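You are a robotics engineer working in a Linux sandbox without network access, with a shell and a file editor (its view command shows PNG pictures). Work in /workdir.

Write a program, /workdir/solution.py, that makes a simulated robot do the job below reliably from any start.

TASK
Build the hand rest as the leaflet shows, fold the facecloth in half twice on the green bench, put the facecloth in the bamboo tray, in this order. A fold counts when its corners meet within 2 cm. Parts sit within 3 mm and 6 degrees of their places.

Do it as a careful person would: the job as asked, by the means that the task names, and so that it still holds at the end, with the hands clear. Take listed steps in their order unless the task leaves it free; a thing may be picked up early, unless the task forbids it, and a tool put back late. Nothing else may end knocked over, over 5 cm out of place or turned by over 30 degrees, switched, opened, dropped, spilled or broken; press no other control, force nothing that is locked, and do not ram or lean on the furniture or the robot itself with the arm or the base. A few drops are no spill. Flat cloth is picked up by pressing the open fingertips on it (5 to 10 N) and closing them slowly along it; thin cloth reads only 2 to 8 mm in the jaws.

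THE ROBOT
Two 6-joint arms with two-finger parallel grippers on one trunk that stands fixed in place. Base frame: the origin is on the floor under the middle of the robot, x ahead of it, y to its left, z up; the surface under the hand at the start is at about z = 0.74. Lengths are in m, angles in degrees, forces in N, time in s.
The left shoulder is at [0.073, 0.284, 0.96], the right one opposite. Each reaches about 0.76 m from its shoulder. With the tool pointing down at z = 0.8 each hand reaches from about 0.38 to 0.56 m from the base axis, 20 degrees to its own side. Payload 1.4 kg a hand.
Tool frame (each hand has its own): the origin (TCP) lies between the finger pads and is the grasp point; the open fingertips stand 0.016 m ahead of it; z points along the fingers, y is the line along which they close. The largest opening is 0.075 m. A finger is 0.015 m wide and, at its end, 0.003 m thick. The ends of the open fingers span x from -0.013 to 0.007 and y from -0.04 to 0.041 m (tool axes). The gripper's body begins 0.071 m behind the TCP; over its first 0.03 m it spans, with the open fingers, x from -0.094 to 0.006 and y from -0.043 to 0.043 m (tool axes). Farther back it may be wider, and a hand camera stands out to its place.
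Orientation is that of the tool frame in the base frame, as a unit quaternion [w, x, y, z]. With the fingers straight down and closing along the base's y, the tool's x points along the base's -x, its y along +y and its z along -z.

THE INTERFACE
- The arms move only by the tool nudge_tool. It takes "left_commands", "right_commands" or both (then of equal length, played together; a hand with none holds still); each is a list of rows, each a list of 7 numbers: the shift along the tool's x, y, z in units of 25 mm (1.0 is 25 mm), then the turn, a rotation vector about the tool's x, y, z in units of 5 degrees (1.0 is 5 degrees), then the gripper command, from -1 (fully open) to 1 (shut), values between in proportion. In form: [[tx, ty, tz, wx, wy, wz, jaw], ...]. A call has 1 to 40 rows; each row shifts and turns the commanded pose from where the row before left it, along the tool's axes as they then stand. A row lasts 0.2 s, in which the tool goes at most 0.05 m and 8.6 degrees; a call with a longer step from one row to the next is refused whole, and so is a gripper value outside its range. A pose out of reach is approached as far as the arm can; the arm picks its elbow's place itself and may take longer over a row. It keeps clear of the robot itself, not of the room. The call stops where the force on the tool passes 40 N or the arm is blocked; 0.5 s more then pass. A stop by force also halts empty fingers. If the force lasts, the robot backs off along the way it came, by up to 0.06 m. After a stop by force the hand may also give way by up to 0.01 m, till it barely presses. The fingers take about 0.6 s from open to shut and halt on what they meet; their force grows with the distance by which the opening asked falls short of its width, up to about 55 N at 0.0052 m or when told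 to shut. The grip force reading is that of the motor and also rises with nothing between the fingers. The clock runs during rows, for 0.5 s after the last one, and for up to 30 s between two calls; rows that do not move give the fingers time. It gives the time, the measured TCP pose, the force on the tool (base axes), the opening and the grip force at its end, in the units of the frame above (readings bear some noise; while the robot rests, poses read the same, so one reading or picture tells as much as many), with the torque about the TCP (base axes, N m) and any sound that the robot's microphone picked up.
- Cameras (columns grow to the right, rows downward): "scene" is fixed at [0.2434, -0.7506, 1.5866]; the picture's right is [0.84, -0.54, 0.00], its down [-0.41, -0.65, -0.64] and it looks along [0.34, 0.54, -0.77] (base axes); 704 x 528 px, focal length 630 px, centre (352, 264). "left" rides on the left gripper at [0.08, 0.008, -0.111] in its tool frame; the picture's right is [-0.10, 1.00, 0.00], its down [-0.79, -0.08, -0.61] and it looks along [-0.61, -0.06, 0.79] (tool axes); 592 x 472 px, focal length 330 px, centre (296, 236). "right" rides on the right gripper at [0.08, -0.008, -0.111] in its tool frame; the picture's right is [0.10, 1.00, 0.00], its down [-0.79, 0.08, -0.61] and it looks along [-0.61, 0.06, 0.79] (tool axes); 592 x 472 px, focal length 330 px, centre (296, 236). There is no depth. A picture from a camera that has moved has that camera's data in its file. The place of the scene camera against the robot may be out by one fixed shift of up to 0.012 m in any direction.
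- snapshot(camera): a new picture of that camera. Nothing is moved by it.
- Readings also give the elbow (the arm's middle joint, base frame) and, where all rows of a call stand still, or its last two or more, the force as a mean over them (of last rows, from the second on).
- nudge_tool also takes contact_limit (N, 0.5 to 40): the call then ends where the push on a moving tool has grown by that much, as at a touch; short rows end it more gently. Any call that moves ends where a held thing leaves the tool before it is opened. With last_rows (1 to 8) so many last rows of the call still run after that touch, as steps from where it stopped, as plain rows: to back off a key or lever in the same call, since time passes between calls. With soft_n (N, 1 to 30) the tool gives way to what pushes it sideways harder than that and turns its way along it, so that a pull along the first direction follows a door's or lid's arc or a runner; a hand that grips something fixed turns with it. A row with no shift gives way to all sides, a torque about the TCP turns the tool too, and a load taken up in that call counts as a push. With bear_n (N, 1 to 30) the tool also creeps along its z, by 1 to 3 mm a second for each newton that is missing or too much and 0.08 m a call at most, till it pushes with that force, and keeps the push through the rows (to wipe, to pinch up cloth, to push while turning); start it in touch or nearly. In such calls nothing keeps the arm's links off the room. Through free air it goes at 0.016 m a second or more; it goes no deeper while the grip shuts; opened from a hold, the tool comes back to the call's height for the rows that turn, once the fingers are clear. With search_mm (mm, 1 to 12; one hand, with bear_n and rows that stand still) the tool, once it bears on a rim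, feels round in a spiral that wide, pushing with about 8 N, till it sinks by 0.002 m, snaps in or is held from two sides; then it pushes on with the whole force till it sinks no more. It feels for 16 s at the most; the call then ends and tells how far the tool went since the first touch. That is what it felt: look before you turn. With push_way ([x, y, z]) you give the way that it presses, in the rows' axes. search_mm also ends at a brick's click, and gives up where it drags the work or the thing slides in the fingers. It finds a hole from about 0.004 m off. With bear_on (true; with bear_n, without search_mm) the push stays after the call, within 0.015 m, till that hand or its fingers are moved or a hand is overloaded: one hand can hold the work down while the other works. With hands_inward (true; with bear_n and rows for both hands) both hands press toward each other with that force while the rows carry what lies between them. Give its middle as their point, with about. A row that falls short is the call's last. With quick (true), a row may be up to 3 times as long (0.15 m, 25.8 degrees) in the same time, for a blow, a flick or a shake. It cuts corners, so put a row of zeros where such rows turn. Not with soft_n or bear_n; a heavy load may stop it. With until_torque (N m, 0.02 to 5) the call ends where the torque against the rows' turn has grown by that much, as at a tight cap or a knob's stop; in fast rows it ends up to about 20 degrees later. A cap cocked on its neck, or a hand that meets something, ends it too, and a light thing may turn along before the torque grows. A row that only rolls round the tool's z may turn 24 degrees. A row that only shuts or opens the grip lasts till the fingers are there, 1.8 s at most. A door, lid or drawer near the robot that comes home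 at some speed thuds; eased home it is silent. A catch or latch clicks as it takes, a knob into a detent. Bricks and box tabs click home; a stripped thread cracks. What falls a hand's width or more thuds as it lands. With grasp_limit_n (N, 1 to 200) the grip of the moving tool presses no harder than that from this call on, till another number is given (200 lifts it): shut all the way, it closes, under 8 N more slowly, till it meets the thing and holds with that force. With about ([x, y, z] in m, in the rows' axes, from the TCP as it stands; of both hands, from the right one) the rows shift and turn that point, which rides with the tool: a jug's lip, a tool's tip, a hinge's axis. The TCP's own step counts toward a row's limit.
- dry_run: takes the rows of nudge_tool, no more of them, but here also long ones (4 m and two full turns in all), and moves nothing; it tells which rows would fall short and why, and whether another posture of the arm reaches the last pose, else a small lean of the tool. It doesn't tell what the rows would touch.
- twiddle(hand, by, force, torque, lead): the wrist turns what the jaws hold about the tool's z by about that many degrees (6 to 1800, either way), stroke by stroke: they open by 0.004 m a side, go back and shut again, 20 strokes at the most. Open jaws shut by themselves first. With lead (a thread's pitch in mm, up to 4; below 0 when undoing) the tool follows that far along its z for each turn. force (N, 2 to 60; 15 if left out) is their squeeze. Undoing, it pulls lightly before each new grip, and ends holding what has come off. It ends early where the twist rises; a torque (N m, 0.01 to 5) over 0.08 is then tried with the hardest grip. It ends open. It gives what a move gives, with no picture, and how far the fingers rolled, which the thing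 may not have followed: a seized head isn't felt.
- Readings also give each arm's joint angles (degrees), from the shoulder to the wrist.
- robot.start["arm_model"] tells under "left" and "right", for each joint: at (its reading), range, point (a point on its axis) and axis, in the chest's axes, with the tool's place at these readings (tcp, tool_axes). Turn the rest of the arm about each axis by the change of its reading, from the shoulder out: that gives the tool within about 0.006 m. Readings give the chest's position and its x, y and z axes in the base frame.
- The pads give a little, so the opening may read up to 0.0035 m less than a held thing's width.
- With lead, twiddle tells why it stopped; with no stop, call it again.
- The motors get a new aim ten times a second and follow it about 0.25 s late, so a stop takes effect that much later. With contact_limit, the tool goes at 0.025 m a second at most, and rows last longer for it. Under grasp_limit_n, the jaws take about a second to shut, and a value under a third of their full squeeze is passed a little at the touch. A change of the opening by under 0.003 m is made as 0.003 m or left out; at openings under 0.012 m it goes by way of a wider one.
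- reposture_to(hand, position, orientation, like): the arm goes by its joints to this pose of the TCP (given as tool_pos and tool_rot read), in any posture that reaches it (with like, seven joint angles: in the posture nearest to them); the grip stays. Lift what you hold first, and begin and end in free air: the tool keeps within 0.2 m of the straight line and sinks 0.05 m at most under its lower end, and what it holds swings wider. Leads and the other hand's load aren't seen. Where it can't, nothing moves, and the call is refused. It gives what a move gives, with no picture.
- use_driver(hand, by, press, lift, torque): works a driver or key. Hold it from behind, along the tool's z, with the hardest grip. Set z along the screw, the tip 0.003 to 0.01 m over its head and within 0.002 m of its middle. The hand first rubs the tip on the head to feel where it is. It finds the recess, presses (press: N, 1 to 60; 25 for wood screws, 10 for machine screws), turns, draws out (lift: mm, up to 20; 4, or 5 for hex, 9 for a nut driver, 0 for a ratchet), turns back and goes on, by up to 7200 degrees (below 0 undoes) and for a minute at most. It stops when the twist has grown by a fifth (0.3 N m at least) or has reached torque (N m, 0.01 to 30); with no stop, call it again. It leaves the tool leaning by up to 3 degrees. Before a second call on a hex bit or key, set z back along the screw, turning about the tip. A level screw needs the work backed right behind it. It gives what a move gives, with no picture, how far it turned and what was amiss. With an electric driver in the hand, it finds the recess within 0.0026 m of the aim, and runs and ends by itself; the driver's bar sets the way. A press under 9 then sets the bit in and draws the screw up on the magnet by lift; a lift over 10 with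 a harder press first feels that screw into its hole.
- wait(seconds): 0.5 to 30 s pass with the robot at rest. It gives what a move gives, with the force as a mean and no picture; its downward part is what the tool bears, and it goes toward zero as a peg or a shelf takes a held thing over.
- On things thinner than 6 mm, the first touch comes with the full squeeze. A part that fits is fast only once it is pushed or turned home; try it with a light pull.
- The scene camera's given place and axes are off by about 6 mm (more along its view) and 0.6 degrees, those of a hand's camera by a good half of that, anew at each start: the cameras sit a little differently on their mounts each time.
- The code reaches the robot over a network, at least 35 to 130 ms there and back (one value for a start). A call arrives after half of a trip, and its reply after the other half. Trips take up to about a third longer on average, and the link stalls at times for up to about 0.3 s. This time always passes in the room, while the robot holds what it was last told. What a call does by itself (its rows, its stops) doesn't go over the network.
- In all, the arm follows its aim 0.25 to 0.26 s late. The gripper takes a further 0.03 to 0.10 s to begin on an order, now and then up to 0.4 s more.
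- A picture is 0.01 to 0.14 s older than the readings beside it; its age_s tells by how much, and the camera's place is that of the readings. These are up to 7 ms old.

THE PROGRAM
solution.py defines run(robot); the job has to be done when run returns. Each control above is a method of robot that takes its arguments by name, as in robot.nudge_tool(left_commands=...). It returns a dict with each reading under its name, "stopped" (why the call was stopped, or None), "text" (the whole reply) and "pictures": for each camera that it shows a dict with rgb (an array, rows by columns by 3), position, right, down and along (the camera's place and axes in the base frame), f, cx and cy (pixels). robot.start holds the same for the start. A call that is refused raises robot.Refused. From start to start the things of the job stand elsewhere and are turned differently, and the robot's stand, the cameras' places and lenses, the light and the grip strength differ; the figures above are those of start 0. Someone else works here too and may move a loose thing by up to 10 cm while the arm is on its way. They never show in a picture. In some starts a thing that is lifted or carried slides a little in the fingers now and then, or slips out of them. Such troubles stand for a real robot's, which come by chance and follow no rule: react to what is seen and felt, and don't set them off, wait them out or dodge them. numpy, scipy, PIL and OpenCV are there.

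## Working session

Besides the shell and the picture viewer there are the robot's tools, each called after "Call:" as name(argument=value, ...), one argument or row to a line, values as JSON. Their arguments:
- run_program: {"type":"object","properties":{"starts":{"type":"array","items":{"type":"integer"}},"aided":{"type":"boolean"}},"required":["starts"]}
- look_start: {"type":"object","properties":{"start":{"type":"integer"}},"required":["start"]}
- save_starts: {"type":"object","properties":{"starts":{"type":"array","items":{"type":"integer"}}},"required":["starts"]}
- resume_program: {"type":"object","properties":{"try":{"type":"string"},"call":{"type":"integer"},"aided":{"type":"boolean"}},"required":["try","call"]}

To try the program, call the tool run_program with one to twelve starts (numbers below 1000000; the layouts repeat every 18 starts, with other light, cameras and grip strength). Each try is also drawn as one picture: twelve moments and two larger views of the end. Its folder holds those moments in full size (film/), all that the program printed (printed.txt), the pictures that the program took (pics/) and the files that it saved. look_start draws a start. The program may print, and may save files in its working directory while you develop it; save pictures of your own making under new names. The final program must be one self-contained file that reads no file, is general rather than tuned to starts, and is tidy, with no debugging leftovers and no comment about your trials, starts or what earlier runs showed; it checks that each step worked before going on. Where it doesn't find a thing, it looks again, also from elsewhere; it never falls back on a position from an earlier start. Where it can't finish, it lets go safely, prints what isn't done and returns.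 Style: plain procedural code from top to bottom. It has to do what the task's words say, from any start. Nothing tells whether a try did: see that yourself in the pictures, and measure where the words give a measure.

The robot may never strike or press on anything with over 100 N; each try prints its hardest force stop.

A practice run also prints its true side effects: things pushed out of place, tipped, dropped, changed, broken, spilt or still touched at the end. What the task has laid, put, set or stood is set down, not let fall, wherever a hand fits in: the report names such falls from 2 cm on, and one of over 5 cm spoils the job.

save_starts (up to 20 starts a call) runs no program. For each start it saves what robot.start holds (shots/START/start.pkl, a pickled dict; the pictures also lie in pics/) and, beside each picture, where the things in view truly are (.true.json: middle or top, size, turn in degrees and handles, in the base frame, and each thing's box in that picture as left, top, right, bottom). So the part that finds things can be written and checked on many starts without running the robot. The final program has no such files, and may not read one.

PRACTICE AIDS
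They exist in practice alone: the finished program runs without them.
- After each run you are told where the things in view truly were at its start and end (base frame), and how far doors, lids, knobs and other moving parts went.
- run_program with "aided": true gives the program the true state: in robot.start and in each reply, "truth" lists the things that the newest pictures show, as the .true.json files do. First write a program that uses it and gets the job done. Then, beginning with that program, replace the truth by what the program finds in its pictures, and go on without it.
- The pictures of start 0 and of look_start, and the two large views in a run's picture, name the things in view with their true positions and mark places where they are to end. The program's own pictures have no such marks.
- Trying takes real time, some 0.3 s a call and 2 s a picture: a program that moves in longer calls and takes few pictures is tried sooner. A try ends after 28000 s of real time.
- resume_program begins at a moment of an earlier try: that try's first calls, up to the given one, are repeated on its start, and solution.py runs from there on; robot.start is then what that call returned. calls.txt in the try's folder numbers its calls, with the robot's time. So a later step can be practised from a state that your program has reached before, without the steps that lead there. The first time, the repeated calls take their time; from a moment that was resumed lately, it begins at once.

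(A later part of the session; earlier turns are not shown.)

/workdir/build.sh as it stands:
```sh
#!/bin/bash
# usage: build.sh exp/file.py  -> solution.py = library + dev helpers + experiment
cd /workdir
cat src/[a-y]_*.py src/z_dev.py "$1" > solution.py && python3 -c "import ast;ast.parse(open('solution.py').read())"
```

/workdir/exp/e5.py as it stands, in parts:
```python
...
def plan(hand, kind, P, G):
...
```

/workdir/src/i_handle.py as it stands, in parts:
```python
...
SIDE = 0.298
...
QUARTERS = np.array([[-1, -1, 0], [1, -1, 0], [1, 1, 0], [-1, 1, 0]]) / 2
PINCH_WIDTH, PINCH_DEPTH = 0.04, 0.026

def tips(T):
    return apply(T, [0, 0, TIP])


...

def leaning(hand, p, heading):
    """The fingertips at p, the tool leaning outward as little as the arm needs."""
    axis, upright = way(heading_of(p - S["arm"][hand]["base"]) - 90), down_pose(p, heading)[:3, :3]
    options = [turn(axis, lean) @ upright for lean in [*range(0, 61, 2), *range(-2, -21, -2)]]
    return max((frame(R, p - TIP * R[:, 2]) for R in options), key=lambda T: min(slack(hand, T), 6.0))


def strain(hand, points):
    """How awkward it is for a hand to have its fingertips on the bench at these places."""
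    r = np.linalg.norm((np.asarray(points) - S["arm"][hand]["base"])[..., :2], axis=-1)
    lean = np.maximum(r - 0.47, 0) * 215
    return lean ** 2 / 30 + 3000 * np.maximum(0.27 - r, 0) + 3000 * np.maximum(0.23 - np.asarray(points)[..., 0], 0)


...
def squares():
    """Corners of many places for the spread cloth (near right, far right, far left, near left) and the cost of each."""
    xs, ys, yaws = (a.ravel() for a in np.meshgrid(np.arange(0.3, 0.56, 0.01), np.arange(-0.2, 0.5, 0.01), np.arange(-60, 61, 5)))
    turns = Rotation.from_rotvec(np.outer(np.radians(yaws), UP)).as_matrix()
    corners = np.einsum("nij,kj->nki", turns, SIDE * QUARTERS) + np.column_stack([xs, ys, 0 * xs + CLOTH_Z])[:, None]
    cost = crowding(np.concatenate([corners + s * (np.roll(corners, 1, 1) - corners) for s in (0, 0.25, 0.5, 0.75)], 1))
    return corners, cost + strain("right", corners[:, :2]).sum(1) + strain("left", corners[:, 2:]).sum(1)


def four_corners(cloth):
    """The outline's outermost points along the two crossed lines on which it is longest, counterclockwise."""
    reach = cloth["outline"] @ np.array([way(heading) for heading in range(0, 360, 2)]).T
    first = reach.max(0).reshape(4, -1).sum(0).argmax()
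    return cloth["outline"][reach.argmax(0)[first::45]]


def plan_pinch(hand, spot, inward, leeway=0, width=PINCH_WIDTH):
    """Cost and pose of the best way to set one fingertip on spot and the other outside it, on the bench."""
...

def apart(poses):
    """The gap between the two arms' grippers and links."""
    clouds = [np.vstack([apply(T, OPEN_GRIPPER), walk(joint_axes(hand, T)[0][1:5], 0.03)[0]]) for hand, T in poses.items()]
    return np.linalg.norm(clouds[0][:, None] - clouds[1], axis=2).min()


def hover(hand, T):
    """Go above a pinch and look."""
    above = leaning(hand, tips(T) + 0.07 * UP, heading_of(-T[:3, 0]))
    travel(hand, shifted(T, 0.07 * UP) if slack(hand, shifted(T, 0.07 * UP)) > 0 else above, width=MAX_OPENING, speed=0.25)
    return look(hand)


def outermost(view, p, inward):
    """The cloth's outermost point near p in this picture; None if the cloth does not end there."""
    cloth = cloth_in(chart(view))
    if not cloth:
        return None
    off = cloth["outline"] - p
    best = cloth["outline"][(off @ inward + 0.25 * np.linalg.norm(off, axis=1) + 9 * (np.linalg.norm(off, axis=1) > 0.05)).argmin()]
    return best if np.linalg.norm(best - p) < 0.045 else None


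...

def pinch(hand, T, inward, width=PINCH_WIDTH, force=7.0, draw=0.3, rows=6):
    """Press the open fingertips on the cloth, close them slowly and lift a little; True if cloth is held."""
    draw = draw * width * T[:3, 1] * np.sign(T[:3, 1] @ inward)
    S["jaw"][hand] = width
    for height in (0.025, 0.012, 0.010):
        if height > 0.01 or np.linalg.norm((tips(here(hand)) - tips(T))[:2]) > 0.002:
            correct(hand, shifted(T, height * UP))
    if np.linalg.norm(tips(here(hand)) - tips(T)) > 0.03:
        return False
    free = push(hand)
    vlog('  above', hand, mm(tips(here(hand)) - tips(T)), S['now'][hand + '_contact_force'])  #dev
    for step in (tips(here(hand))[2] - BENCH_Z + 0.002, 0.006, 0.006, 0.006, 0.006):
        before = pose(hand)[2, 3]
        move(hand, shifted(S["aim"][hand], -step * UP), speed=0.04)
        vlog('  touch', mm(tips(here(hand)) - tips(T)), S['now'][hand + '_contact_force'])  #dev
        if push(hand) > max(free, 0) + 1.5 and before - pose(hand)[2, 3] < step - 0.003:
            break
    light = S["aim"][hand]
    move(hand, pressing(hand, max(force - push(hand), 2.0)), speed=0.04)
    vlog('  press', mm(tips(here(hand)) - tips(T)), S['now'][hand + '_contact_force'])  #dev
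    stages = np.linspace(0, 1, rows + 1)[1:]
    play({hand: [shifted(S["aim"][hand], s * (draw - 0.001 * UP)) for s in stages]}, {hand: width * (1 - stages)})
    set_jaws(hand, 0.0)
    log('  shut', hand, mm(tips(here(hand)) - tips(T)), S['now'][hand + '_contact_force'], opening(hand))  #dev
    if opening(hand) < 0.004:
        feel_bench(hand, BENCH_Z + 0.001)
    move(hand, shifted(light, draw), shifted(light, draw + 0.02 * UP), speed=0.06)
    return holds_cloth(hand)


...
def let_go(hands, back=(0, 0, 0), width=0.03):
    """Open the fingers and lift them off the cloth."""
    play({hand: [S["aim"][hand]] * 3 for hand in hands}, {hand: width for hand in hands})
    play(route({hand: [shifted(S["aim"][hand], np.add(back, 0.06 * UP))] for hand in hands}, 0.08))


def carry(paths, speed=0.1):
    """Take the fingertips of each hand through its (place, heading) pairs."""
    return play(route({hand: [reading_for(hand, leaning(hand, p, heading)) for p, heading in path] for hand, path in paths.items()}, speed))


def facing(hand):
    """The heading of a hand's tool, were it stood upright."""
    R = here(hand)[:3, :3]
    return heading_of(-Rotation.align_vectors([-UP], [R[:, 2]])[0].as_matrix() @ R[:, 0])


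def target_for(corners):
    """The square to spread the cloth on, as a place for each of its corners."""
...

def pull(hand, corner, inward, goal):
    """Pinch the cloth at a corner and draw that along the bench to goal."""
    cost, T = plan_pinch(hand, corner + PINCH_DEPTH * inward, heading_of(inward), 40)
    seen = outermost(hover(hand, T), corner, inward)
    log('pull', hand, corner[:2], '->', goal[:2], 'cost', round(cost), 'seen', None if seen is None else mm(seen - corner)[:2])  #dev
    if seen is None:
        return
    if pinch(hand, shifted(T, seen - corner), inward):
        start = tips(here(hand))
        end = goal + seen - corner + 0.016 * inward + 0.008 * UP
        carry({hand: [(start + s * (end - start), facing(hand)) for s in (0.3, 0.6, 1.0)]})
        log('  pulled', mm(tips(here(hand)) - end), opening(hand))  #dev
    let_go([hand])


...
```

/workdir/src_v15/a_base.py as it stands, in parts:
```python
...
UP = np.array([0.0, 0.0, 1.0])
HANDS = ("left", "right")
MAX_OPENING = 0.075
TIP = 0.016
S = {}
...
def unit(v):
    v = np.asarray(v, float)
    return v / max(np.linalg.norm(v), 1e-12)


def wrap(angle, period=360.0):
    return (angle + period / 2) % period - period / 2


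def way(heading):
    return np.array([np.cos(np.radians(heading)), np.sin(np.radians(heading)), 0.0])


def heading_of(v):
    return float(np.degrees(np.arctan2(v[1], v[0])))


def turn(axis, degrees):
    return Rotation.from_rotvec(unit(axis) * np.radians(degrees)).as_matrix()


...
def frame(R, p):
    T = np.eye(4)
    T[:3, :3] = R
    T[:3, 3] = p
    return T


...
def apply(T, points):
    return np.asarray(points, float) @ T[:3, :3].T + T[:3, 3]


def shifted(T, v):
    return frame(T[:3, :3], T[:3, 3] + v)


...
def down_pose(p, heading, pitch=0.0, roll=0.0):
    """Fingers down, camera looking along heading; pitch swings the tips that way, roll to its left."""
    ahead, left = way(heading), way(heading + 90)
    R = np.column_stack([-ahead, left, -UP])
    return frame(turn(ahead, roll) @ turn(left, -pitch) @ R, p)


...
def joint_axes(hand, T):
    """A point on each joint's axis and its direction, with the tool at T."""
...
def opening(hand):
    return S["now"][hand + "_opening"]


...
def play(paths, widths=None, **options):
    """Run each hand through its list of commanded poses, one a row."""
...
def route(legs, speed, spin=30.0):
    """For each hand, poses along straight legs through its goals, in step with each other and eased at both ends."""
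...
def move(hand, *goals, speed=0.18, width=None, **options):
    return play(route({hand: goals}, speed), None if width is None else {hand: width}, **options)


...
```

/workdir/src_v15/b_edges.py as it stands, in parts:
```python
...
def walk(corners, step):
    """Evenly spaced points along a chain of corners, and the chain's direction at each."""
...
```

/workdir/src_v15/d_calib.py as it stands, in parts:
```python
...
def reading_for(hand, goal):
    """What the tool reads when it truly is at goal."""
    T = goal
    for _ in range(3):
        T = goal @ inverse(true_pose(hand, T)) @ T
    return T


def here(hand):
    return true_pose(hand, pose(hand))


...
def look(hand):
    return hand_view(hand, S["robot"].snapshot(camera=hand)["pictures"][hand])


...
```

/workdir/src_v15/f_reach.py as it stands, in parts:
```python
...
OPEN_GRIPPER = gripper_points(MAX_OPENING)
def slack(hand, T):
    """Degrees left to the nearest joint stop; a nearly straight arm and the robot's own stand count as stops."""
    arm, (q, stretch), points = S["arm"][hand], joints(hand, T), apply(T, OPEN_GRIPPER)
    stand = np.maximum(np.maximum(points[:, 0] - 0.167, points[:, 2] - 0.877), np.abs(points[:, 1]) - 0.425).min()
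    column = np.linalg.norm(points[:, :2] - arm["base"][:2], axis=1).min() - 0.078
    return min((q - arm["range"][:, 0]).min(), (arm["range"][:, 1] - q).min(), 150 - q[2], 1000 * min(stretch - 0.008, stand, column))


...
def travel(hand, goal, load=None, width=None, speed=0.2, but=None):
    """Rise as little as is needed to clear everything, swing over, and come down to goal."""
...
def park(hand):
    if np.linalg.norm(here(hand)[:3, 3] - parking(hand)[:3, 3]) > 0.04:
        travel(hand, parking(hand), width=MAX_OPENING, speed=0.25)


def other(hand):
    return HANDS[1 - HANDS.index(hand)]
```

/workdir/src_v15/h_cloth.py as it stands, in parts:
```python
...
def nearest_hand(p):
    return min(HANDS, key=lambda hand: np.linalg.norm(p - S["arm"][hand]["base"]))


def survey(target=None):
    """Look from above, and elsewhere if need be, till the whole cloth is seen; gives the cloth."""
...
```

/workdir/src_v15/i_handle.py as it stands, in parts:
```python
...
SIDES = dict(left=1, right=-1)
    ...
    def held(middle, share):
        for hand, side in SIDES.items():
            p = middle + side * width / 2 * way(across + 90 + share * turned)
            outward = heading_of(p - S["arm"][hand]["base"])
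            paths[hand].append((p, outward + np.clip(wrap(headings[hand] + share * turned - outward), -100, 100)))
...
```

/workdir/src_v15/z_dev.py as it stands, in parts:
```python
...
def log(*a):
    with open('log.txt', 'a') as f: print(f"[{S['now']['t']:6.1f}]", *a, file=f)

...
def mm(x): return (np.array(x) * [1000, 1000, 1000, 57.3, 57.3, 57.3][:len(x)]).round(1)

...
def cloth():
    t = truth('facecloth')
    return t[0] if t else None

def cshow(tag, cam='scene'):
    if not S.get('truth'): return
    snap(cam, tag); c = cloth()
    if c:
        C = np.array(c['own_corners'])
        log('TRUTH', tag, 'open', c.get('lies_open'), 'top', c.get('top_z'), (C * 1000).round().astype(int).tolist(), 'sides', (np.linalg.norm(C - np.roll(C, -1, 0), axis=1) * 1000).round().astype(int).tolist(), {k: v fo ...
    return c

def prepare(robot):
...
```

```bash
cd /workdir; python3 - <<'E'
import re
s=open('src/i_handle.py').read()
a=s.index('def leaning'); b=s.index('def strain')
s=s[:a]+'''def leaning(hand, p, heading, pitch=0.0):
    """The fingertips at p, the tool leaning outward as little as the arm needs."""
    outward = heading_of(p - S["arm"][hand]["base"])
    upright = down_pose(p, outward + np.clip(wrap(heading - outward), -105, 105), pitch)[:3, :3]
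    options = [turn(way(outward - 90), lean) @ upright for lean in [*range(0, 61, 2), *range(-2, -21, -2)]]
    return max((frame(R, p - TIP * R[:, 2]) for R in options), key=lambda T: min(slack(hand, T), 6.0))


'''+s[b:]
a=s.index('def apart'); b=s.index('def outermost')
s=s[:a]+'''def apart(poses):
    """The gap between the two arms."""
    clouds = []
    for hand, T in poses.items():
        links = joint_axes(hand, T)[0]
        parts = (apply(T, OPEN_GRIPPER), 0.012), (walk(links[2:5], 0.03)[0], 0.05), (walk(links[1:3], 0.03)[0], 0.08)
        clouds.append(np.vstack([np.column_stack([points, np.full(len(points), radius)]) for points, radius in parts]))
    a, b = clouds
    return (np.linalg.norm(a[:, None, :3] - b[:, :3], axis=2) - a[:, None, 3] - b[:, 3]).min()


def hover(hand, T):
    """Go above a pinch and look."""
    above = leaning(hand, tips(T) + 0.07 * UP, heading_of(-T[:3, 0]))
    travel(hand, shifted(T, 0.07 * UP) if slack(hand, shifted(T, 0.07 * UP)) > 0 else above, width=MAX_OPENING, speed=0.25)
    return look(hand)


'''+s[b:]
s=s.replace('''force=7.0, draw=0.3, rows=6):
    """Press the open fingertips on the cloth, close them slowly and lift a little; True if cloth is held."""
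    draw = draw * width * T[:3, 1] * np.sign(T[:3, 1] @ inward)
''','''force=7.0, draw=0.3, tilt=4.0, rows=6):
    """Press the open fingertips on the cloth, close them slowly and lift a little; True if cloth is held."""
    closing = T[:3, 1] * np.sign(T[:3, 1] @ inward)
    R = turn(np.cross(closing, UP), tilt) @ T[:3, :3]
    T, draw = frame(R, tips(T) - TIP * R[:, 2]), draw * width * closing
''')
a=s.index('def carry'); b=s.index('def facing')
s=s[:a]+'''def carry(paths, speed=0.1):
    """Take the fingertips of each hand through its places, each with the tool's heading and pitch."""
    return play(route({hand: [reading_for(hand, leaning(hand, *stop)) for stop in path] for hand, path in paths.items()}, speed))


'''+s[b:]
a=s.index('def pull(')
s=s[:a]+'''def seize(hand, T, corner, inward, tries=3):
    """Find a corner of the cloth from above and pinch it; gives where this hand saw it, or None if it holds nothing."""
    for force, tilt in ((7, 4), (9, 7), (9, 1))[:tries]:
        seen = outermost(hover(hand, T), corner, inward)
        log('  seize', hand, corner[:2], None if seen is None else mm(seen - corner)[:2])  #dev
        if seen is None:
            break
        T, corner = shifted(T, seen - corner), seen
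        if pinch(hand, T, inward, force=force, tilt=tilt):
            return seen
        let_go([hand])
    return None


def pull(hand, corner, inward, goal):
    """Pinch the cloth at a corner and draw that along the bench to goal."""
    park(other(hand))
    cost, T = plan_pinch(hand, corner + PINCH_DEPTH * inward, heading_of(inward), 40)
    log('pull', hand, corner[:2], '->', goal[:2], 'cost', round(cost))  #dev
    seen = seize(hand, T, corner, inward)
    if seen is not None:
        start, end = tips(here(hand)), goal + seen - corner + 0.016 * inward + 0.008 * UP
        carry({hand: [(start + s * (end - start), facing(hand)) for s in (0.3, 0.6, 1.0)]})
        let_go([hand])


def in_order(corners):
    """The corners as near right, far right, far left and near left."""
    return max((np.roll(corners, k, 0) for k in range(4)), key=lambda c: axes_of(c)[0] @ way(-20))


def axes_of(corners):
    """The directions ahead and to the left along the sides of a four-cornered piece."""
    ahead, left = corners[1] + corners[2] - corners[0] - corners[3], corners[2] + corners[3] - corners[0] - corners[1]
    ahead = unit(unit(ahead) + np.cross(unit(left), UP))
    return ahead, np.cross(UP, ahead)


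def plan_pair(corners):
    """Cost and poses of pinching the two near corners from the front, one with each hand."""
    ahead, left = axes_of(corners)
    plans = {hand: plan_pinch(hand, corners[near] + INSET * (ahead - side * left), heading_of(ahead), 10) for hand, (side, near, _) in SIDES.items()}
    poses = {hand: plan[1] for hand, plan in plans.items()}
    gap = min(apart({hand: shifted(T, 0.07 * UP * (hand == high)) for hand, T in poses.items()}) for high in HANDS)
    log('pair', [round(plan[0]) for plan in plans.values()], 'gap', round(gap, 3), 'yaw', round(heading_of(ahead)))  #dev
    return sum(plan[0] for plan in plans.values()) + 1e4 * max(0, 0.012 - gap), poses


def seize_pair(corners, poses):
    """Pinch both near corners; gives where each hand saw its own, or None with both hands empty."""
    ahead, left = axes_of(corners)
    seen = {}
    park("right")
    for hand, (side, near, _) in SIDES.items():
        seen[hand] = seize(hand, poses[hand], corners[near], unit(ahead - side * left))
        if seen[hand] is None:
            let_go(list(seen))
            return None
    return seen


def hang_and_lay(corners, poses, square):
    """Lift the cloth by its near corners till it hangs free, and lay it out on the square."""
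    seen = seize_pair(corners, poses)
    if not seen:
        return
    ahead, left = axes_of(square)
    turned = wrap(heading_of(ahead) - heading_of(axes_of(corners)[0]))
    width = min(np.linalg.norm(corners[0] - corners[3]) + 0.01, SIDE) - 2 * INSET - 0.004
    rise, lay = {}, {}
    for hand, (side, near, _) in SIDES.items():
        start, heading = tips(here(hand)), facing(hand)
        middle = square.mean(0) + side * width / 2 * left + (seen[hand] - corners[near]) * [1, 1, 0]
        pitch = -10 * side * np.sign(way(heading) @ left)
        top = middle - 0.185 * ahead + 0.305 * UP
        rise[hand] = [(start + (top - start) * [s ** 2, s ** 2, s], heading + s * turned, pitch * s) for s in np.linspace(0, 1, 7)[1:]]
        lay[hand] = [(middle + s * ahead + z * UP, heading + turned, pitch)
                     for s, z in ((-0.165, 0.265), (-0.11, 0.225), (-0.04, 0.165), (0.03, 0.105), (0.09, 0.045), (0.135, 0.008))]
    carry(rise, 0.12)
    cshow('hang')  #dev
    carry(lay, 0.1)
    log('  laid', [(mm(tips(here(h)) - lay[h][-1][0]).tolist(), opening(h)) for h in HANDS])  #dev
    let_go(HANDS)


def is_flat(cloth, corners):
    sides = np.linalg.norm(corners - np.roll(corners, 1, 0), axis=1)
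    diagonals = np.linalg.norm(corners[:2] - corners[2:], axis=1) / np.sqrt(2)
    log('shape', (sides * 1000).round(), (diagonals * 1000).round(), 'area', round(np.sqrt(cloth['area']) * 1000))  #dev
    lengths = np.concatenate([sides, diagonals, [np.sqrt(cloth["area"])]])
    return lengths.min() > SIDE - 0.018 and np.ptp(lengths) < 0.014


def spread_out(cloth):
    """One step toward a flat cloth; gives the place where it then lies, or None if it is ready to be folded."""
    corners = in_order(four_corners(cloth))
    goals = target_for(corners)
    outward = np.array([unit(p - corners.mean(0)) for p in corners])
    need = ((goals - corners) * outward).sum(1) + 0.5 * np.linalg.norm(goals - corners, axis=1)
    cost, poses = plan_pair(corners)
    flat = is_flat(cloth, corners)
    log('need', (need * 1000).round(), 'pair', round(cost))  #dev
    if cost < 70 and flat and strain("right", corners[1]) + strain("left", corners[2]) < 50:
        return None
    if cost < 70 and np.linalg.norm(corners[0] - corners[3]) > 0.21 and (need.max() < 0.05 or cloth["area"] > 0.7 * SIDE ** 2):
        square = S["squares"][0][S["squares"][1].argmin()]
        hang_and_lay(corners, poses, square)
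        return square.mean(0)
    k = need.argmax()
    pull(min(HANDS, key=lambda hand: strain(hand, [corners[k], goals[k]]).sum() + 100 * (hand != nearest_hand(cloth["middle"]))),
         corners[k], -outward[k], goals[k])
    return (cloth["middle"] + goals.mean(0)) / 2


def first_fold(cloth):
    """Take the near corners over onto the far ones."""
    corners = in_order(four_corners(cloth))
    ahead, left = axes_of(corners)
    poses, far = plan_pair(corners)[1], {}
    for hand, (side, _, k) in list(SIDES.items())[::-1]:
        park(other(hand))
        inward = -(ahead + side * left)
        T = leaning(hand, corners[k] + INSET * inward, heading_of(-poses[hand][:3, 0]))
        far[hand] = outermost(hover(hand, T), corners[k], unit(inward))
        log('  far', hand, None if far[hand] is None else mm(far[hand] - corners[k]))  #dev
        if far[hand] is None:
            return False
    seen = seize_pair(corners, poses)
    if not seen:
        return False
    paths = {}
    cshow('pinched')  #dev
    for hand, (side, _, _) in SIDES.items():
        start, heading = tips(here(hand)), facing(hand)
        end = far[hand] - INSET * (ahead + side * left) + 0.008 * UP
        pitch = -10 * side * np.sign(way(heading) @ left)
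        log('  grip', hand, mm(np.array([ahead, -side * left]) @ (start - seen[hand])), 'span', mm(np.array([ahead, left]) @ (far[hand] - seen[hand])))  #dev
        paths[hand] = [(start + (end - start) * (1 - np.cos(a)) / 2 + 0.075 * np.sin(a) * UP, heading, pitch) for a in np.linspace(0, np.pi, 9)[1:]]
    carry(paths, 0.08)
    for _ in range(2):
        for hand in HANDS:
            miss = paths[hand][-1][0] - tips(here(hand))
            log('  miss', hand, mm(miss), opening(hand))  #dev
            move(hand, shifted(S["aim"][hand], miss), speed=0.04)
    cshow('over')  #dev
    let_go(HANDS)
    return True
'''
s=s.replace('PINCH_WIDTH, PINCH_DEPTH = 0.04, 0.026','PINCH_WIDTH, PINCH_DEPTH, INSET = 0.04, 0.026, 0.022\nSIDES = dict(left=(1, 3, 2), right=(-1, 0, 1))')
s=s.replace('np.arange(-60, 61, 5)','np.arange(-45, 11, 5)')
s=s.replace('3000 * np.maximum(0.27 - r, 0)','3000 * np.maximum(0.26 - r, 0)')
open('src/i_handle.py','w').write(s)
s=open('src/h_cloth.py').read()
open('src/h_cloth.py','w').write(s)
E
cat > exp/e13.py <<'E'

def run(robot):
    prepare(robot)
    c = survey()
    for k in range(9):
        S['squares'] = squares()
        cshow('state')
        where = spread_out(c)
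        if where is None: break
        c = survey(where)
    else:
        return
    first_fold(c)
    cshow('folded')
    c = survey(c['middle'])
    is_flat(c, in_order(four_corners(c)))
E
./build.sh exp/e13.py
```

```text
(no output)
```

Call:
run_program(
  starts=[3,4,6,10,13,16],
  aided=true,
)

```text
start 3: the program ran to its end; ended at 315 s after 157 calls; force stops 0; side effects: none; picture: runs/017_start3/film.png
truly, at the start (base frame, m): walnut bridge middle [0.46, -0.278, 0.756], turned 173.0 degrees; brass leg middle [0.528, -0.144, 0.782], turned -8.0 degrees; brass leg middle [0.439, -0.132, 0.782], turned -8.0 degrees; wrist cushion middle [0.526, -0.209, 0.759], turned 170.0 degrees; wrist cushion middle [0.413, -0.194, 0.759], turned 174.0 degrees; facecloth middle [0.455, 0.152, 0.756], its own corners [[0.399, 0.205, 0.743], [0.347, 0.086, 0.753], [0.584, 0.103, 0.743], [0.496, 0.302, 0.746]], 45% lying open; green bench top [0.527, -0.003, 0.74], turned -90.0 degrees; bamboo tray top [0.467, -0.222, 0.747], turned 172.0 degrees; bamboo tray middle [0.463, -0.252, 0.751], turned 172.0 degrees
truly, at the end (base frame, m): walnut bridge middle [0.46, -0.278, 0.756], turned 173.0 degrees; brass leg middle [0.528, -0.144, 0.782], turned -8.0 degrees; brass leg middle [0.439, -0.132, 0.782], turned -8.0 degrees; wrist cushion middle [0.526, -0.209, 0.759], turned 170.0 degrees; wrist cushion middle [0.413, -0.194, 0.759], turned 174.0 degrees; facecloth middle [0.495, 0.113, 0.746], its own corners [[0.595, 0.235, 0.743], [0.511, -0.045, 0.75], [0.511, -0.046, 0.756], [0.603, 0.217, 0.766]], 51% lying open; green bench top [0.527, -0.003, 0.74], turned -90.0 degrees; bamboo tray middle [0.463, -0.252, 0.751], turned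 172.0 degrees

start 4: the program ran to its end; ended at 406 s after 201 calls; force stops 0; side effects: none; picture: runs/017_start4/film.png
truly, at the start (base frame, m): walnut bridge middle [0.353, -0.201, 0.756], turned 8.0 degrees; brass leg middle [0.321, -0.347, 0.782], turned -173.0 degrees; brass leg middle [0.41, -0.336, 0.782], turned -173.0 degrees; wrist cushion middle [0.306, -0.285, 0.759], turned 5.0 degrees; wrist cushion middle [0.419, -0.271, 0.759], turned 9.0 degrees; facecloth middle [0.444, 0.223, 0.755], its own corners [[0.404, 0.282, 0.743], [0.324, 0.183, 0.752], [0.549, 0.159, 0.743], [0.55, 0.353, 0.746]], 48% lying open; green bench top [0.527, 0.047, 0.74], turned -90.0 degrees; bamboo tray top [0.36, -0.257, 0.747], turned 7.0 degrees; bamboo tray middle [0.356, -0.226, 0.751], turned 7.0 degrees
truly, at the end (base frame, m): walnut bridge middle [0.353, -0.201, 0.756], turned 8.0 degrees; brass leg middle [0.321, -0.347, 0.782], turned -173.0 degrees; brass leg middle [0.41, -0.336, 0.782], turned -173.0 degrees; wrist cushion middle [0.306, -0.285, 0.759], turned 5.0 degrees; wrist cushion middle [0.419, -0.271, 0.759], turned 9.0 degrees; facecloth middle [0.412, 0.194, 0.753], its own corners [[0.399, 0.234, 0.743], [0.235, 0.222, 0.747], [0.389, 0.056, 0.744], [0.541, 0.259, 0.745]], 42% lying open; green bench top [0.527, 0.047, 0.74], turned -90.0 degrees; bamboo tray top [0.36, -0.257, 0.747], turned 7.0 degrees; bamboo tray middle [0.356, -0.226, 0.751], turned 7.0 degrees

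start 6: the program ran to its end; ended at 572 s after 326 calls; force stops 1, the hardest at 40 N; side effects: none; picture: runs/017_start6/film.png
truly, at the start (base frame, m): walnut bridge middle [0.391, -0.43, 0.756], turned 73.0 degrees; brass leg middle [0.51, -0.521, 0.782], turned -108.0 degrees; brass leg middle [0.537, -0.435, 0.782], turned -108.0 degrees; wrist cushion middle [0.447, -0.508, 0.759], turned 70.0 degrees; wrist cushion middle [0.481, -0.399, 0.759], turned 74.0 degrees; facecloth middle [0.457, 0.2, 0.755], its own corners [[0.395, 0.234, 0.743], [0.362, 0.113, 0.755], [0.58, 0.188, 0.743], [0.479, 0.362, 0.746]], 48% lying open; green bench top [0.527, -0.053, 0.74], turned -90.0 degrees; bamboo tray top [0.444, -0.447, 0.747], turned 72.0 degrees; bamboo tray middle [0.415, -0.438, 0.751], turned 72.0 degrees
truly, at the end (base frame, m): walnut bridge middle [0.391, -0.43, 0.756], turned 73.0 degrees; brass leg middle [0.51, -0.521, 0.782], turned -108.0 degrees; brass leg middle [0.537, -0.435, 0.782], turned -108.0 degrees; wrist cushion middle [0.447, -0.508, 0.759], turned 70.0 degrees; wrist cushion middle [0.481, -0.399, 0.759], turned 74.0 degrees; facecloth middle [0.434, 0.126, 0.744], its own corners [[0.249, 0.076, 0.743], [0.5, -0.058, 0.743], [0.624, 0.204, 0.75], [0.353, 0.307, 0.752]], 91% lying open; green bench top [0.527, -0.053, 0.74], turned -90.0 degrees; bamboo tray top [0.444, -0.447, 0.747], turned 72.0 degrees; bamboo tray middle [0.415, -0.438, 0.751], turned 72.0 degrees

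start 10: the program ran to its end; ended at 309 s after 146 calls; force stops 0; side effects: none; picture: runs/017_start10/film.png
truly, at the start (base frame, m): walnut bridge middle [0.435, -0.245, 0.756], turned 166.0 degrees; brass leg middle [0.521, -0.122, 0.782], turned -15.0 degrees; brass leg middle [0.434, -0.098, 0.782], turned -15.0 degrees; wrist cushion middle [0.511, -0.186, 0.759], turned 163.0 degrees; wrist cushion middle [0.401, -0.156, 0.759], turned 167.0 degrees; facecloth middle [0.57, 0.23, 0.756], its own corners [[0.535, 0.302, 0.743], [0.443, 0.211, 0.754], [0.668, 0.152, 0.743], [0.678, 0.354, 0.745]], 48% lying open; green bench top [0.627, -0.003, 0.74], turned -90.0 degrees; bamboo tray top [0.45, -0.191, 0.747], turned 165.0 degrees; bamboo tray middle [0.442, -0.221, 0.751], turned 165.0 degrees
truly, at the end (base frame, m): walnut bridge middle [0.435, -0.245, 0.756], turned 166.0 degrees; brass leg middle [0.521, -0.122, 0.782], turned -15.0 degrees; brass leg middle [0.434, -0.098, 0.782], turned -15.0 degrees; wrist cushion middle [0.511, -0.186, 0.759], turned 163.0 degrees; facecloth middle [0.538, 0.135, 0.746], its own corners [[0.641, 0.26, 0.753], [0.569, -0.022, 0.75], [0.567, -0.028, 0.744], [0.643, 0.26, 0.748]], 52% lying open; green bench top [0.627, -0.003, 0.74], turned -90.0 degrees; bamboo tray middle [0.442, -0.221, 0.751], turned 165.0 degrees

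start 13: the program ran to its end; ended at 376 s after 186 calls; force stops 0; side effects: none; picture: runs/017_start13/film.png
truly, at the start (base frame, m): walnut bridge middle [0.37, -0.413, 0.756], turned -75.0 degrees; brass leg middle [0.221, -0.399, 0.782], turned 104.0 degrees; brass leg middle [0.242, -0.486, 0.782], turned 104.0 degrees; wrist cushion middle [0.281, -0.377, 0.759], turned -78.0 degrees; wrist cushion middle [0.308, -0.487, 0.759], turned -74.0 degrees; facecloth middle [0.428, 0.211, 0.756], its own corners [[0.361, 0.252, 0.743], [0.33, 0.128, 0.755], [0.55, 0.196, 0.743], [0.456, 0.372, 0.746]], 48% lying open; green bench top [0.528, -0.003, 0.74], turned -90.0 degrees; bamboo tray top [0.315, -0.427, 0.747], turned -76.0 degrees; bamboo tray middle [0.345, -0.42, 0.751], turned -76.0 degrees; hand rest leaflet middle [0.699, -0.156, 0.873], turned -106.0 degrees
truly, at the end (base frame, m): walnut bridge middle [0.37, -0.413, 0.756], turned -75.0 degrees; brass leg middle [0.221, -0.399, 0.782], turned 104.0 degrees; brass leg middle [0.242, -0.486, 0.782], turned 104.0 degrees; wrist cushion middle [0.281, -0.377, 0.759], turned -78.0 degrees; wrist cushion middle [0.308, -0.487, 0.759], turned -74.0 degrees; facecloth middle [0.495, 0.007, 0.747], its own corners [[0.517, -0.15, 0.743], [0.553, -0.145, 0.751], [0.585, 0.145, 0.758], [0.587, 0.139, 0.744]], 52% lying open; green bench top [0.528, -0.003, 0.74], turned -90.0 degrees; bamboo tray top [0.315, -0.427, 0.747], turned -76.0 degrees; bamboo tray middle [0.345, -0.42, 0.751], turned -76.0 degrees

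start 16: the program ran to its end; ended at 398 s after 203 calls; force stops 0; side effects: none; picture: runs/017_start16/film.png
truly, at the start (base frame, m): walnut bridge middle [0.487, -0.28, 0.756], turned 0.0 degrees; brass leg middle [0.434, -0.42, 0.782], turned 179.0 degrees; brass leg middle [0.524, -0.422, 0.782], turned 179.0 degrees; wrist cushion middle [0.429, -0.356, 0.759], turned -3.0 degrees; wrist cushion middle [0.542, -0.358, 0.759], turned 1.0 degrees; facecloth middle [0.58, 0.101, 0.755], its own corners [[0.522, 0.155, 0.743], [0.469, 0.034, 0.752], [0.7, 0.062, 0.743], [0.654, 0.25, 0.746]], 48% lying open; green bench top [0.577, -0.053, 0.74], turned -90.0 degrees; bamboo tray top [0.486, -0.336, 0.747], turned -1.0 degrees; bamboo tray middle [0.487, -0.305, 0.751], turned -1.0 degrees
truly, at the end (base frame, m): walnut bridge middle [0.487, -0.28, 0.756], turned 0.0 degrees; brass leg middle [0.434, -0.42, 0.782], turned 179.0 degrees; brass leg middle [0.524, -0.422, 0.782], turned 179.0 degrees; wrist cushion middle [0.429, -0.356, 0.759], turned -3.0 degrees; wrist cushion middle [0.542, -0.358, 0.759], turned 1.0 degrees; facecloth middle [0.498, 0.088, 0.746], its own corners [[0.609, 0.213, 0.753], [0.536, -0.067, 0.749], [0.494, -0.075, 0.743], [0.612, 0.196, 0.748]], 53% lying open; green bench top [0.577, -0.053, 0.74], turned -90.0 degrees; bamboo tray top [0.486, -0.336, 0.747], turned -1.0 degrees; bamboo tray middle [0.487, -0.305, 0.751], turned -1.0 degrees
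```

```bash
cd /workdir; cat > exp/l1.sh <<'E'
#!/bin/bash
# l1.sh run starts : compact cloth log
for s in ${2//,/ }; do echo "== $s"; grep -v -E 'survey|meet |target|locate|loose|TRUTH hang' /workdir/runs/$1_start$s/log.txt | sed -E 's/TRUTH state //; s/top [0-9.]* \[\[.*\]\] sides/sides/; s/ +/ /g; s/shut (left|right) \[[^]]*\] \[[^]]*\]/shut/; s/^\[ ?[0-9.]*\]//; s/seize (l|r)[a-z]* \[[^]]*\]/\1/; s/need \[[^]]*\]//; s/(\[[ -]*0\.[0-9]{2})[0-9]* +(-?0\.[0-9]{2})[0-9]* *\]/\1 \2]/g; s/([0-9])\. /\1 /g; s/([0-9])\.\]/\1]/g; s/laid .*/laid/' | tr '\n' ' ' | sed -E 's/ +/ /g; s/ (open [0-9.]* sides)/\n\1/g; s/TRUTH//g' | cut -c1-${W:-330}; echo; done
E
chmod +x exp/l1.sh; exp/l1.sh 017 3,4,6,16; rm -f pics/a.png; N=180 python3 exp/v9.py 017 3,4,6,10,13,16 survey 10
```

```text
== 3

open 0.45 sides [130, 238, 218, 137] pair [2, 8] gap -0.066 yaw 13 shape [123 245 249 164] [183 192] area 201 pair 793 pull left [0.35 0.09] -> [0.26 0.01] cost 0 l [-7.5 -5 ] shut 0.0077
open 0.6 sides [164, 238, 198, 226] pair [1, 1] gap -0.076 yaw 9 shape [148 265 243 257] [238 217] area 230 pair 886 pull left [0.54 0.02] -> [ 0.56 -0.06] cost 25 l [-25 0] shut 0.0041
open 0.72 sides [167, 285, 212, 266] pair [2, 1] gap -0.054 yaw -6 shape [177 289 245 268] [240 251] area 252 pair 661 pull left [0.56 0.17] -> [0.61 0.21] cost 13 l [-7.5 5 ] shut 0.0024
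open 0.85 sides [235, 290, 220, 295] pair [2, 1] gap -0.006 yaw -8 shape [238 296 257 294] [274 270] area 274 pair 182 pull left [0.31 0.23] -> [0.31 0.27] cost 2 l [-2.5 0 ] shut 0.0024
open 0.9 sides [291, 290, 219, 290] pair [2, 1] gap 0.047 yaw -9 shape [291 291 253 291] [283 279] area 283 pair 3 l [-2.5 -2.5] shut 0.0029 r [ 0 15] shut 0.0026 laid
open 1.0 sides [284, 296, 295, 293] pair [2, 0] gap 0.033 yaw -20 shape [294 293 286 291] [293 289] area 298 pair 2 pair [2, 0] gap 0.033 yaw -20 far right [7.5 2.5 0 ] far left [-5 -2.5 0 ] l [-2.5 2.5] shut 0.0029 r [ 5 20] shut 0.0074  pinched
open 0.96 sides [292, 278, 272, 260] grip left [14.1 25.3] span [290.5 -7.5] grip right [ 5 24.1] span [301.6 -8.8] miss left [ 1.2 -3.1 -5.3] 0.0029 miss right [10.8 -4.2 -3 ] 0.0024 miss left [-1.7 0.5 -3.5] 0.0029 miss right [ 1.3 -2.9 -1.8] 0.0024  over
open 0.49 sides [285, 10, 272, 18]  folded
open 0.51 sides [292, 6, 279, 30] shape [294 151 286 149] [230 231] area 210 

== 4

open 0.48 sides [128, 226, 194, 162] pair [2, 26] gap -0.04 yaw -4 shape [122 238 225 180] [193 179] area 198 pair 550 pull left [0.3725 0.3 ] -> [0.31 0.40] cost 1 l [ 7.5 -5 ] shut 0.0084
open 0.71 sides [198, 270, 291, 201] pair [2, 27] gap -0.004 yaw 2 shape [198 264 291 209] [212 263] area 248 pair 187 pull left [0.3 0.2025] -> [0.24 0.10] cost 1 l [ 5 -5] shut 0.0067
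open 0.78 sides [237, 269, 296, 219] pair [18, 1] gap -0.056 yaw 7 shape [230 268 290 248] [270 245] area 259 pair 695 pull left [0.48 0.40] -> [0.58 0.37] cost 1 l [-2.5 0 ] shut 0.0042
open 0.82 sides [236, 272, 294, 254] pair [2, 15] gap 0.007 yaw -11 shape [227 273 290 273] [274 255] area 265 pair 68 l [2.5 2.5] shut 0.0034 r [-2.5 15 ] shut 0.0 r [ 2.5 -7.5] shut 0.0064 cut short: stopped in row 4 (left hand): the held thing left the tool; the commanded pose is now the laid cut short: ['joint 4 at its end (
open 0.28 sides [62, 140, 250, 147] pair [45, 365] gap -0.09 yaw -15 shape [228 98 232 79] [165 183] area 159 pair 1432 pull left [0.31 0.22] -> [0.60 0.27] cost 0 l [0 0] shut 0.0056
open 0.29 sides [62, 135, 275, 143] pair [1, 42] gap 0.008 yaw -64 shape [193 133 267 82] [157 196] area 157 pair 79 pull right [0.38 0.22] -> [0.23 0.22] cost 41 r [-7.5 5 ] shut 0.0045
open 0.39 sides [168, 183, 262, 147] pair [1, 273] gap -0.034 yaw -54 shape [304 182 250 72] [233 189] area 181 pair 731 pull left [0.39 0.09] -> [0.44 0.00] cost 0 l [-2.5 -2.5] shut 0.0025
open 0.39 sides [147, 202, 276, 142] pair [2, 10] gap 0.016 yaw -38 shape [268 210 264 81] [220 198] area 187 pair 12 pull left [0.57 0.25] -> [0.64 0.24] cost 10 l [-7.5 10 ] shut 0.0056
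open 0.39 sides [155, 170, 275, 140] pair [11, 26] gap 0.004 yaw -51 shape [281 177 265 85] [223 199] area 186 pair 117 pull right [0.33 0.17] -> [0.23 0.22] cost 21 r [-10 5] shut 0.0028 

== 6

open 0.48 sides [126, 231, 201, 153] pair [1, 8] gap -0.045 yaw 24 shape [120 244 236 175] [191 183] area 203 pair 578 pull right [0.35 0.24] -> [0.22 0.21] cost 36 r [0 0] shut 0.0076
open 0.58 sides [147, 247, 250, 193] pair [1, 463] gap -0.008 yaw -48 shape [228 154 256 261] [256 182] area 223 pair 661 pull left [0.34 0.10] -> [ 0.45 -0.05] cost 0 l [0 2.5] shut 0.0 l [0 2.5] shut 0.0079
open 0.71 sides [263, 244, 210, 211] pair [2, 0] gap -0.014 yaw -30 shape [246 252 255 246] [233 265] area 249 pair 263 pull left [0.58 0.18] -> [0.62 0.21] cost 10 l [0 2.5] shut 0.0029
open 0.77 sides [265, 279, 202, 219] pair [2, 5] gap 0.003 yaw -30 shape [253 265 276 237] [249 266] area 259 pair 95 pull left [0.29 0.11] -> [0.23 0.07] cost 1 l [-2.5 2.5] shut 0.0032
open 0.82 sides [291, 268, 255, 222] pair [2, 0] gap -0.005 yaw -24 shape [256 285 274 258] [264 272] area 267 pair 172 pull left [0.58 0.21] -> [0.61 0.22] cost 5 l [-2.5 10 ] shut 0.0 l [ 25 -20] cut short: ['joint 4 at its end (1 is at the shoulder'] cut short: ["the arm can't take that pose from this posture; short by 0.008 
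open 0.88 sides [287, 286, 280, 232] pair [2, 0] gap -0.008 yaw -27 shape [253 279 281 267] [265 274] area 271 pair 203 pull left [0.60 0.20] -> [0.62 0.21] cost 28 l [10 5] shut 0.0 cut short: stopped in row 7 (left hand): the held thing left the tool; the commanded pose is now the l [ 5 -5] cut short: ["the arm can't take that
open 0.91 sides [288, 289, 284, 246] pair [2, 0] gap 0.004 yaw -28 shape [265 283 282 277] [276 278] area 275 pair 83 pull left [0.25 0.09] -> [0.23 0.06] cost 1 l [0 5] shut 0.0032
open 0.9 sides [285, 285, 285, 257] pair [2, 0] gap 0.012 yaw -23 shape [273 276 283 280] [278 278] area 274 pair 2 l [-5 -2.5] shut 0.0079 r [ 7.5 12.5] shut 0.0 r [-5 10] shut 0.0 r [-2.5 2.5] shut 0.0
open 0.9 sides [285, 287, 289, 255] pair [2, 0] gap 0.011 yaw -22 shape [273 276 288 281] [280 279] area 274 pair 11 l [-7.5 -2.5] shut 0.0079 r [-5 25] shut 0.0 r [0 0] shut 0.0 r [0 0] shut 0.0 

== 16

open 0.48 sides [132, 233, 194, 163] pair [2, 28] gap -0.052 yaw 9 shape [129 238 234 180] [196 183] area 205 pair 667 pull left [0.48 0.03] -> [0.34 0.06] cost 11 l [-7.5 -2.5] shut 0.0069
open 0.59 sides [172, 252, 204, 228] pair [2, 7] gap -0.055 yaw -18 shape [149 269 235 255] [243 211] area 226 pair 685 pull left [0.41 0.21] -> [0.38 0.33] cost 2 l [2.5 5 ] shut 0.0048
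open 0.7 sides [204, 264, 214, 230] pair [2, 20] gap -0.001 yaw -20 shape [198 273 246 251] [227 256] area 247 pair 150 pull left [0.33 0.15] -> [0.25 0.07] cost 1 l [-2.5 0 ] shut 0.004
open 0.76 sides [261, 245, 199, 221] pair [2, 0] gap -0.007 yaw -15 shape [255 268 238 256] [262 246] area 257 pair 189 pull left [0.53 0.01] -> [ 0.54 -0.03] cost 18 l [-17.5 0 ] shut 0.005
open 0.77 sides [267, 247, 190, 221] pair [2, 0] gap 0.006 yaw -20 shape [268 269 235 253] [264 247] area 260 pair 64 l [-2.5 2.5] shut 0.0042 r [-2.5 5 ] shut 0.0 r [-2.5 2.5] shut 0.0042 laid
open 0.88 sides [287, 242, 297, 225] pair [2, 1] gap 0.034 yaw -13 shape [295 268 283 258] [274 279] area 276 pair 3 l [0 2.5] shut 0.0029 r [-7.5 20 ] shut 0.0027 laid
open 1.0 sides [298, 296, 287, 290] pair [2, 0] gap 0.035 yaw -17 shape [296 293 287 288] [293 289] area 295 pair 3 pair [2, 0] gap 0.035 yaw -17 far right [-5 2.5 0 ] far left [0 0 0] l [-2.5 2.5] shut 0.0032 r [-7.5 20 ] shut 0.004  pinched
open 0.95 sides [272, 255, 294, 276] grip left [12.6 26.1] span [290.9 -4 ] grip right [13.9 22.7] span [300.3 -9 ] miss left [ 2.5 -2.1 -4.7] 0.0032 miss right [ 9.7 -7.6 -4.8] 0.004 miss left [ 1.7 -0.4 0.7] 0.0032 miss right [ 0.5 -0.8 -0.1] 0.004  over
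open 0.49 sides [274, 29, 295, 22]  folded
open 0.53 sides [289, 43, 296, 18] shape [299 155 285 143] [238 225] area 213 
```

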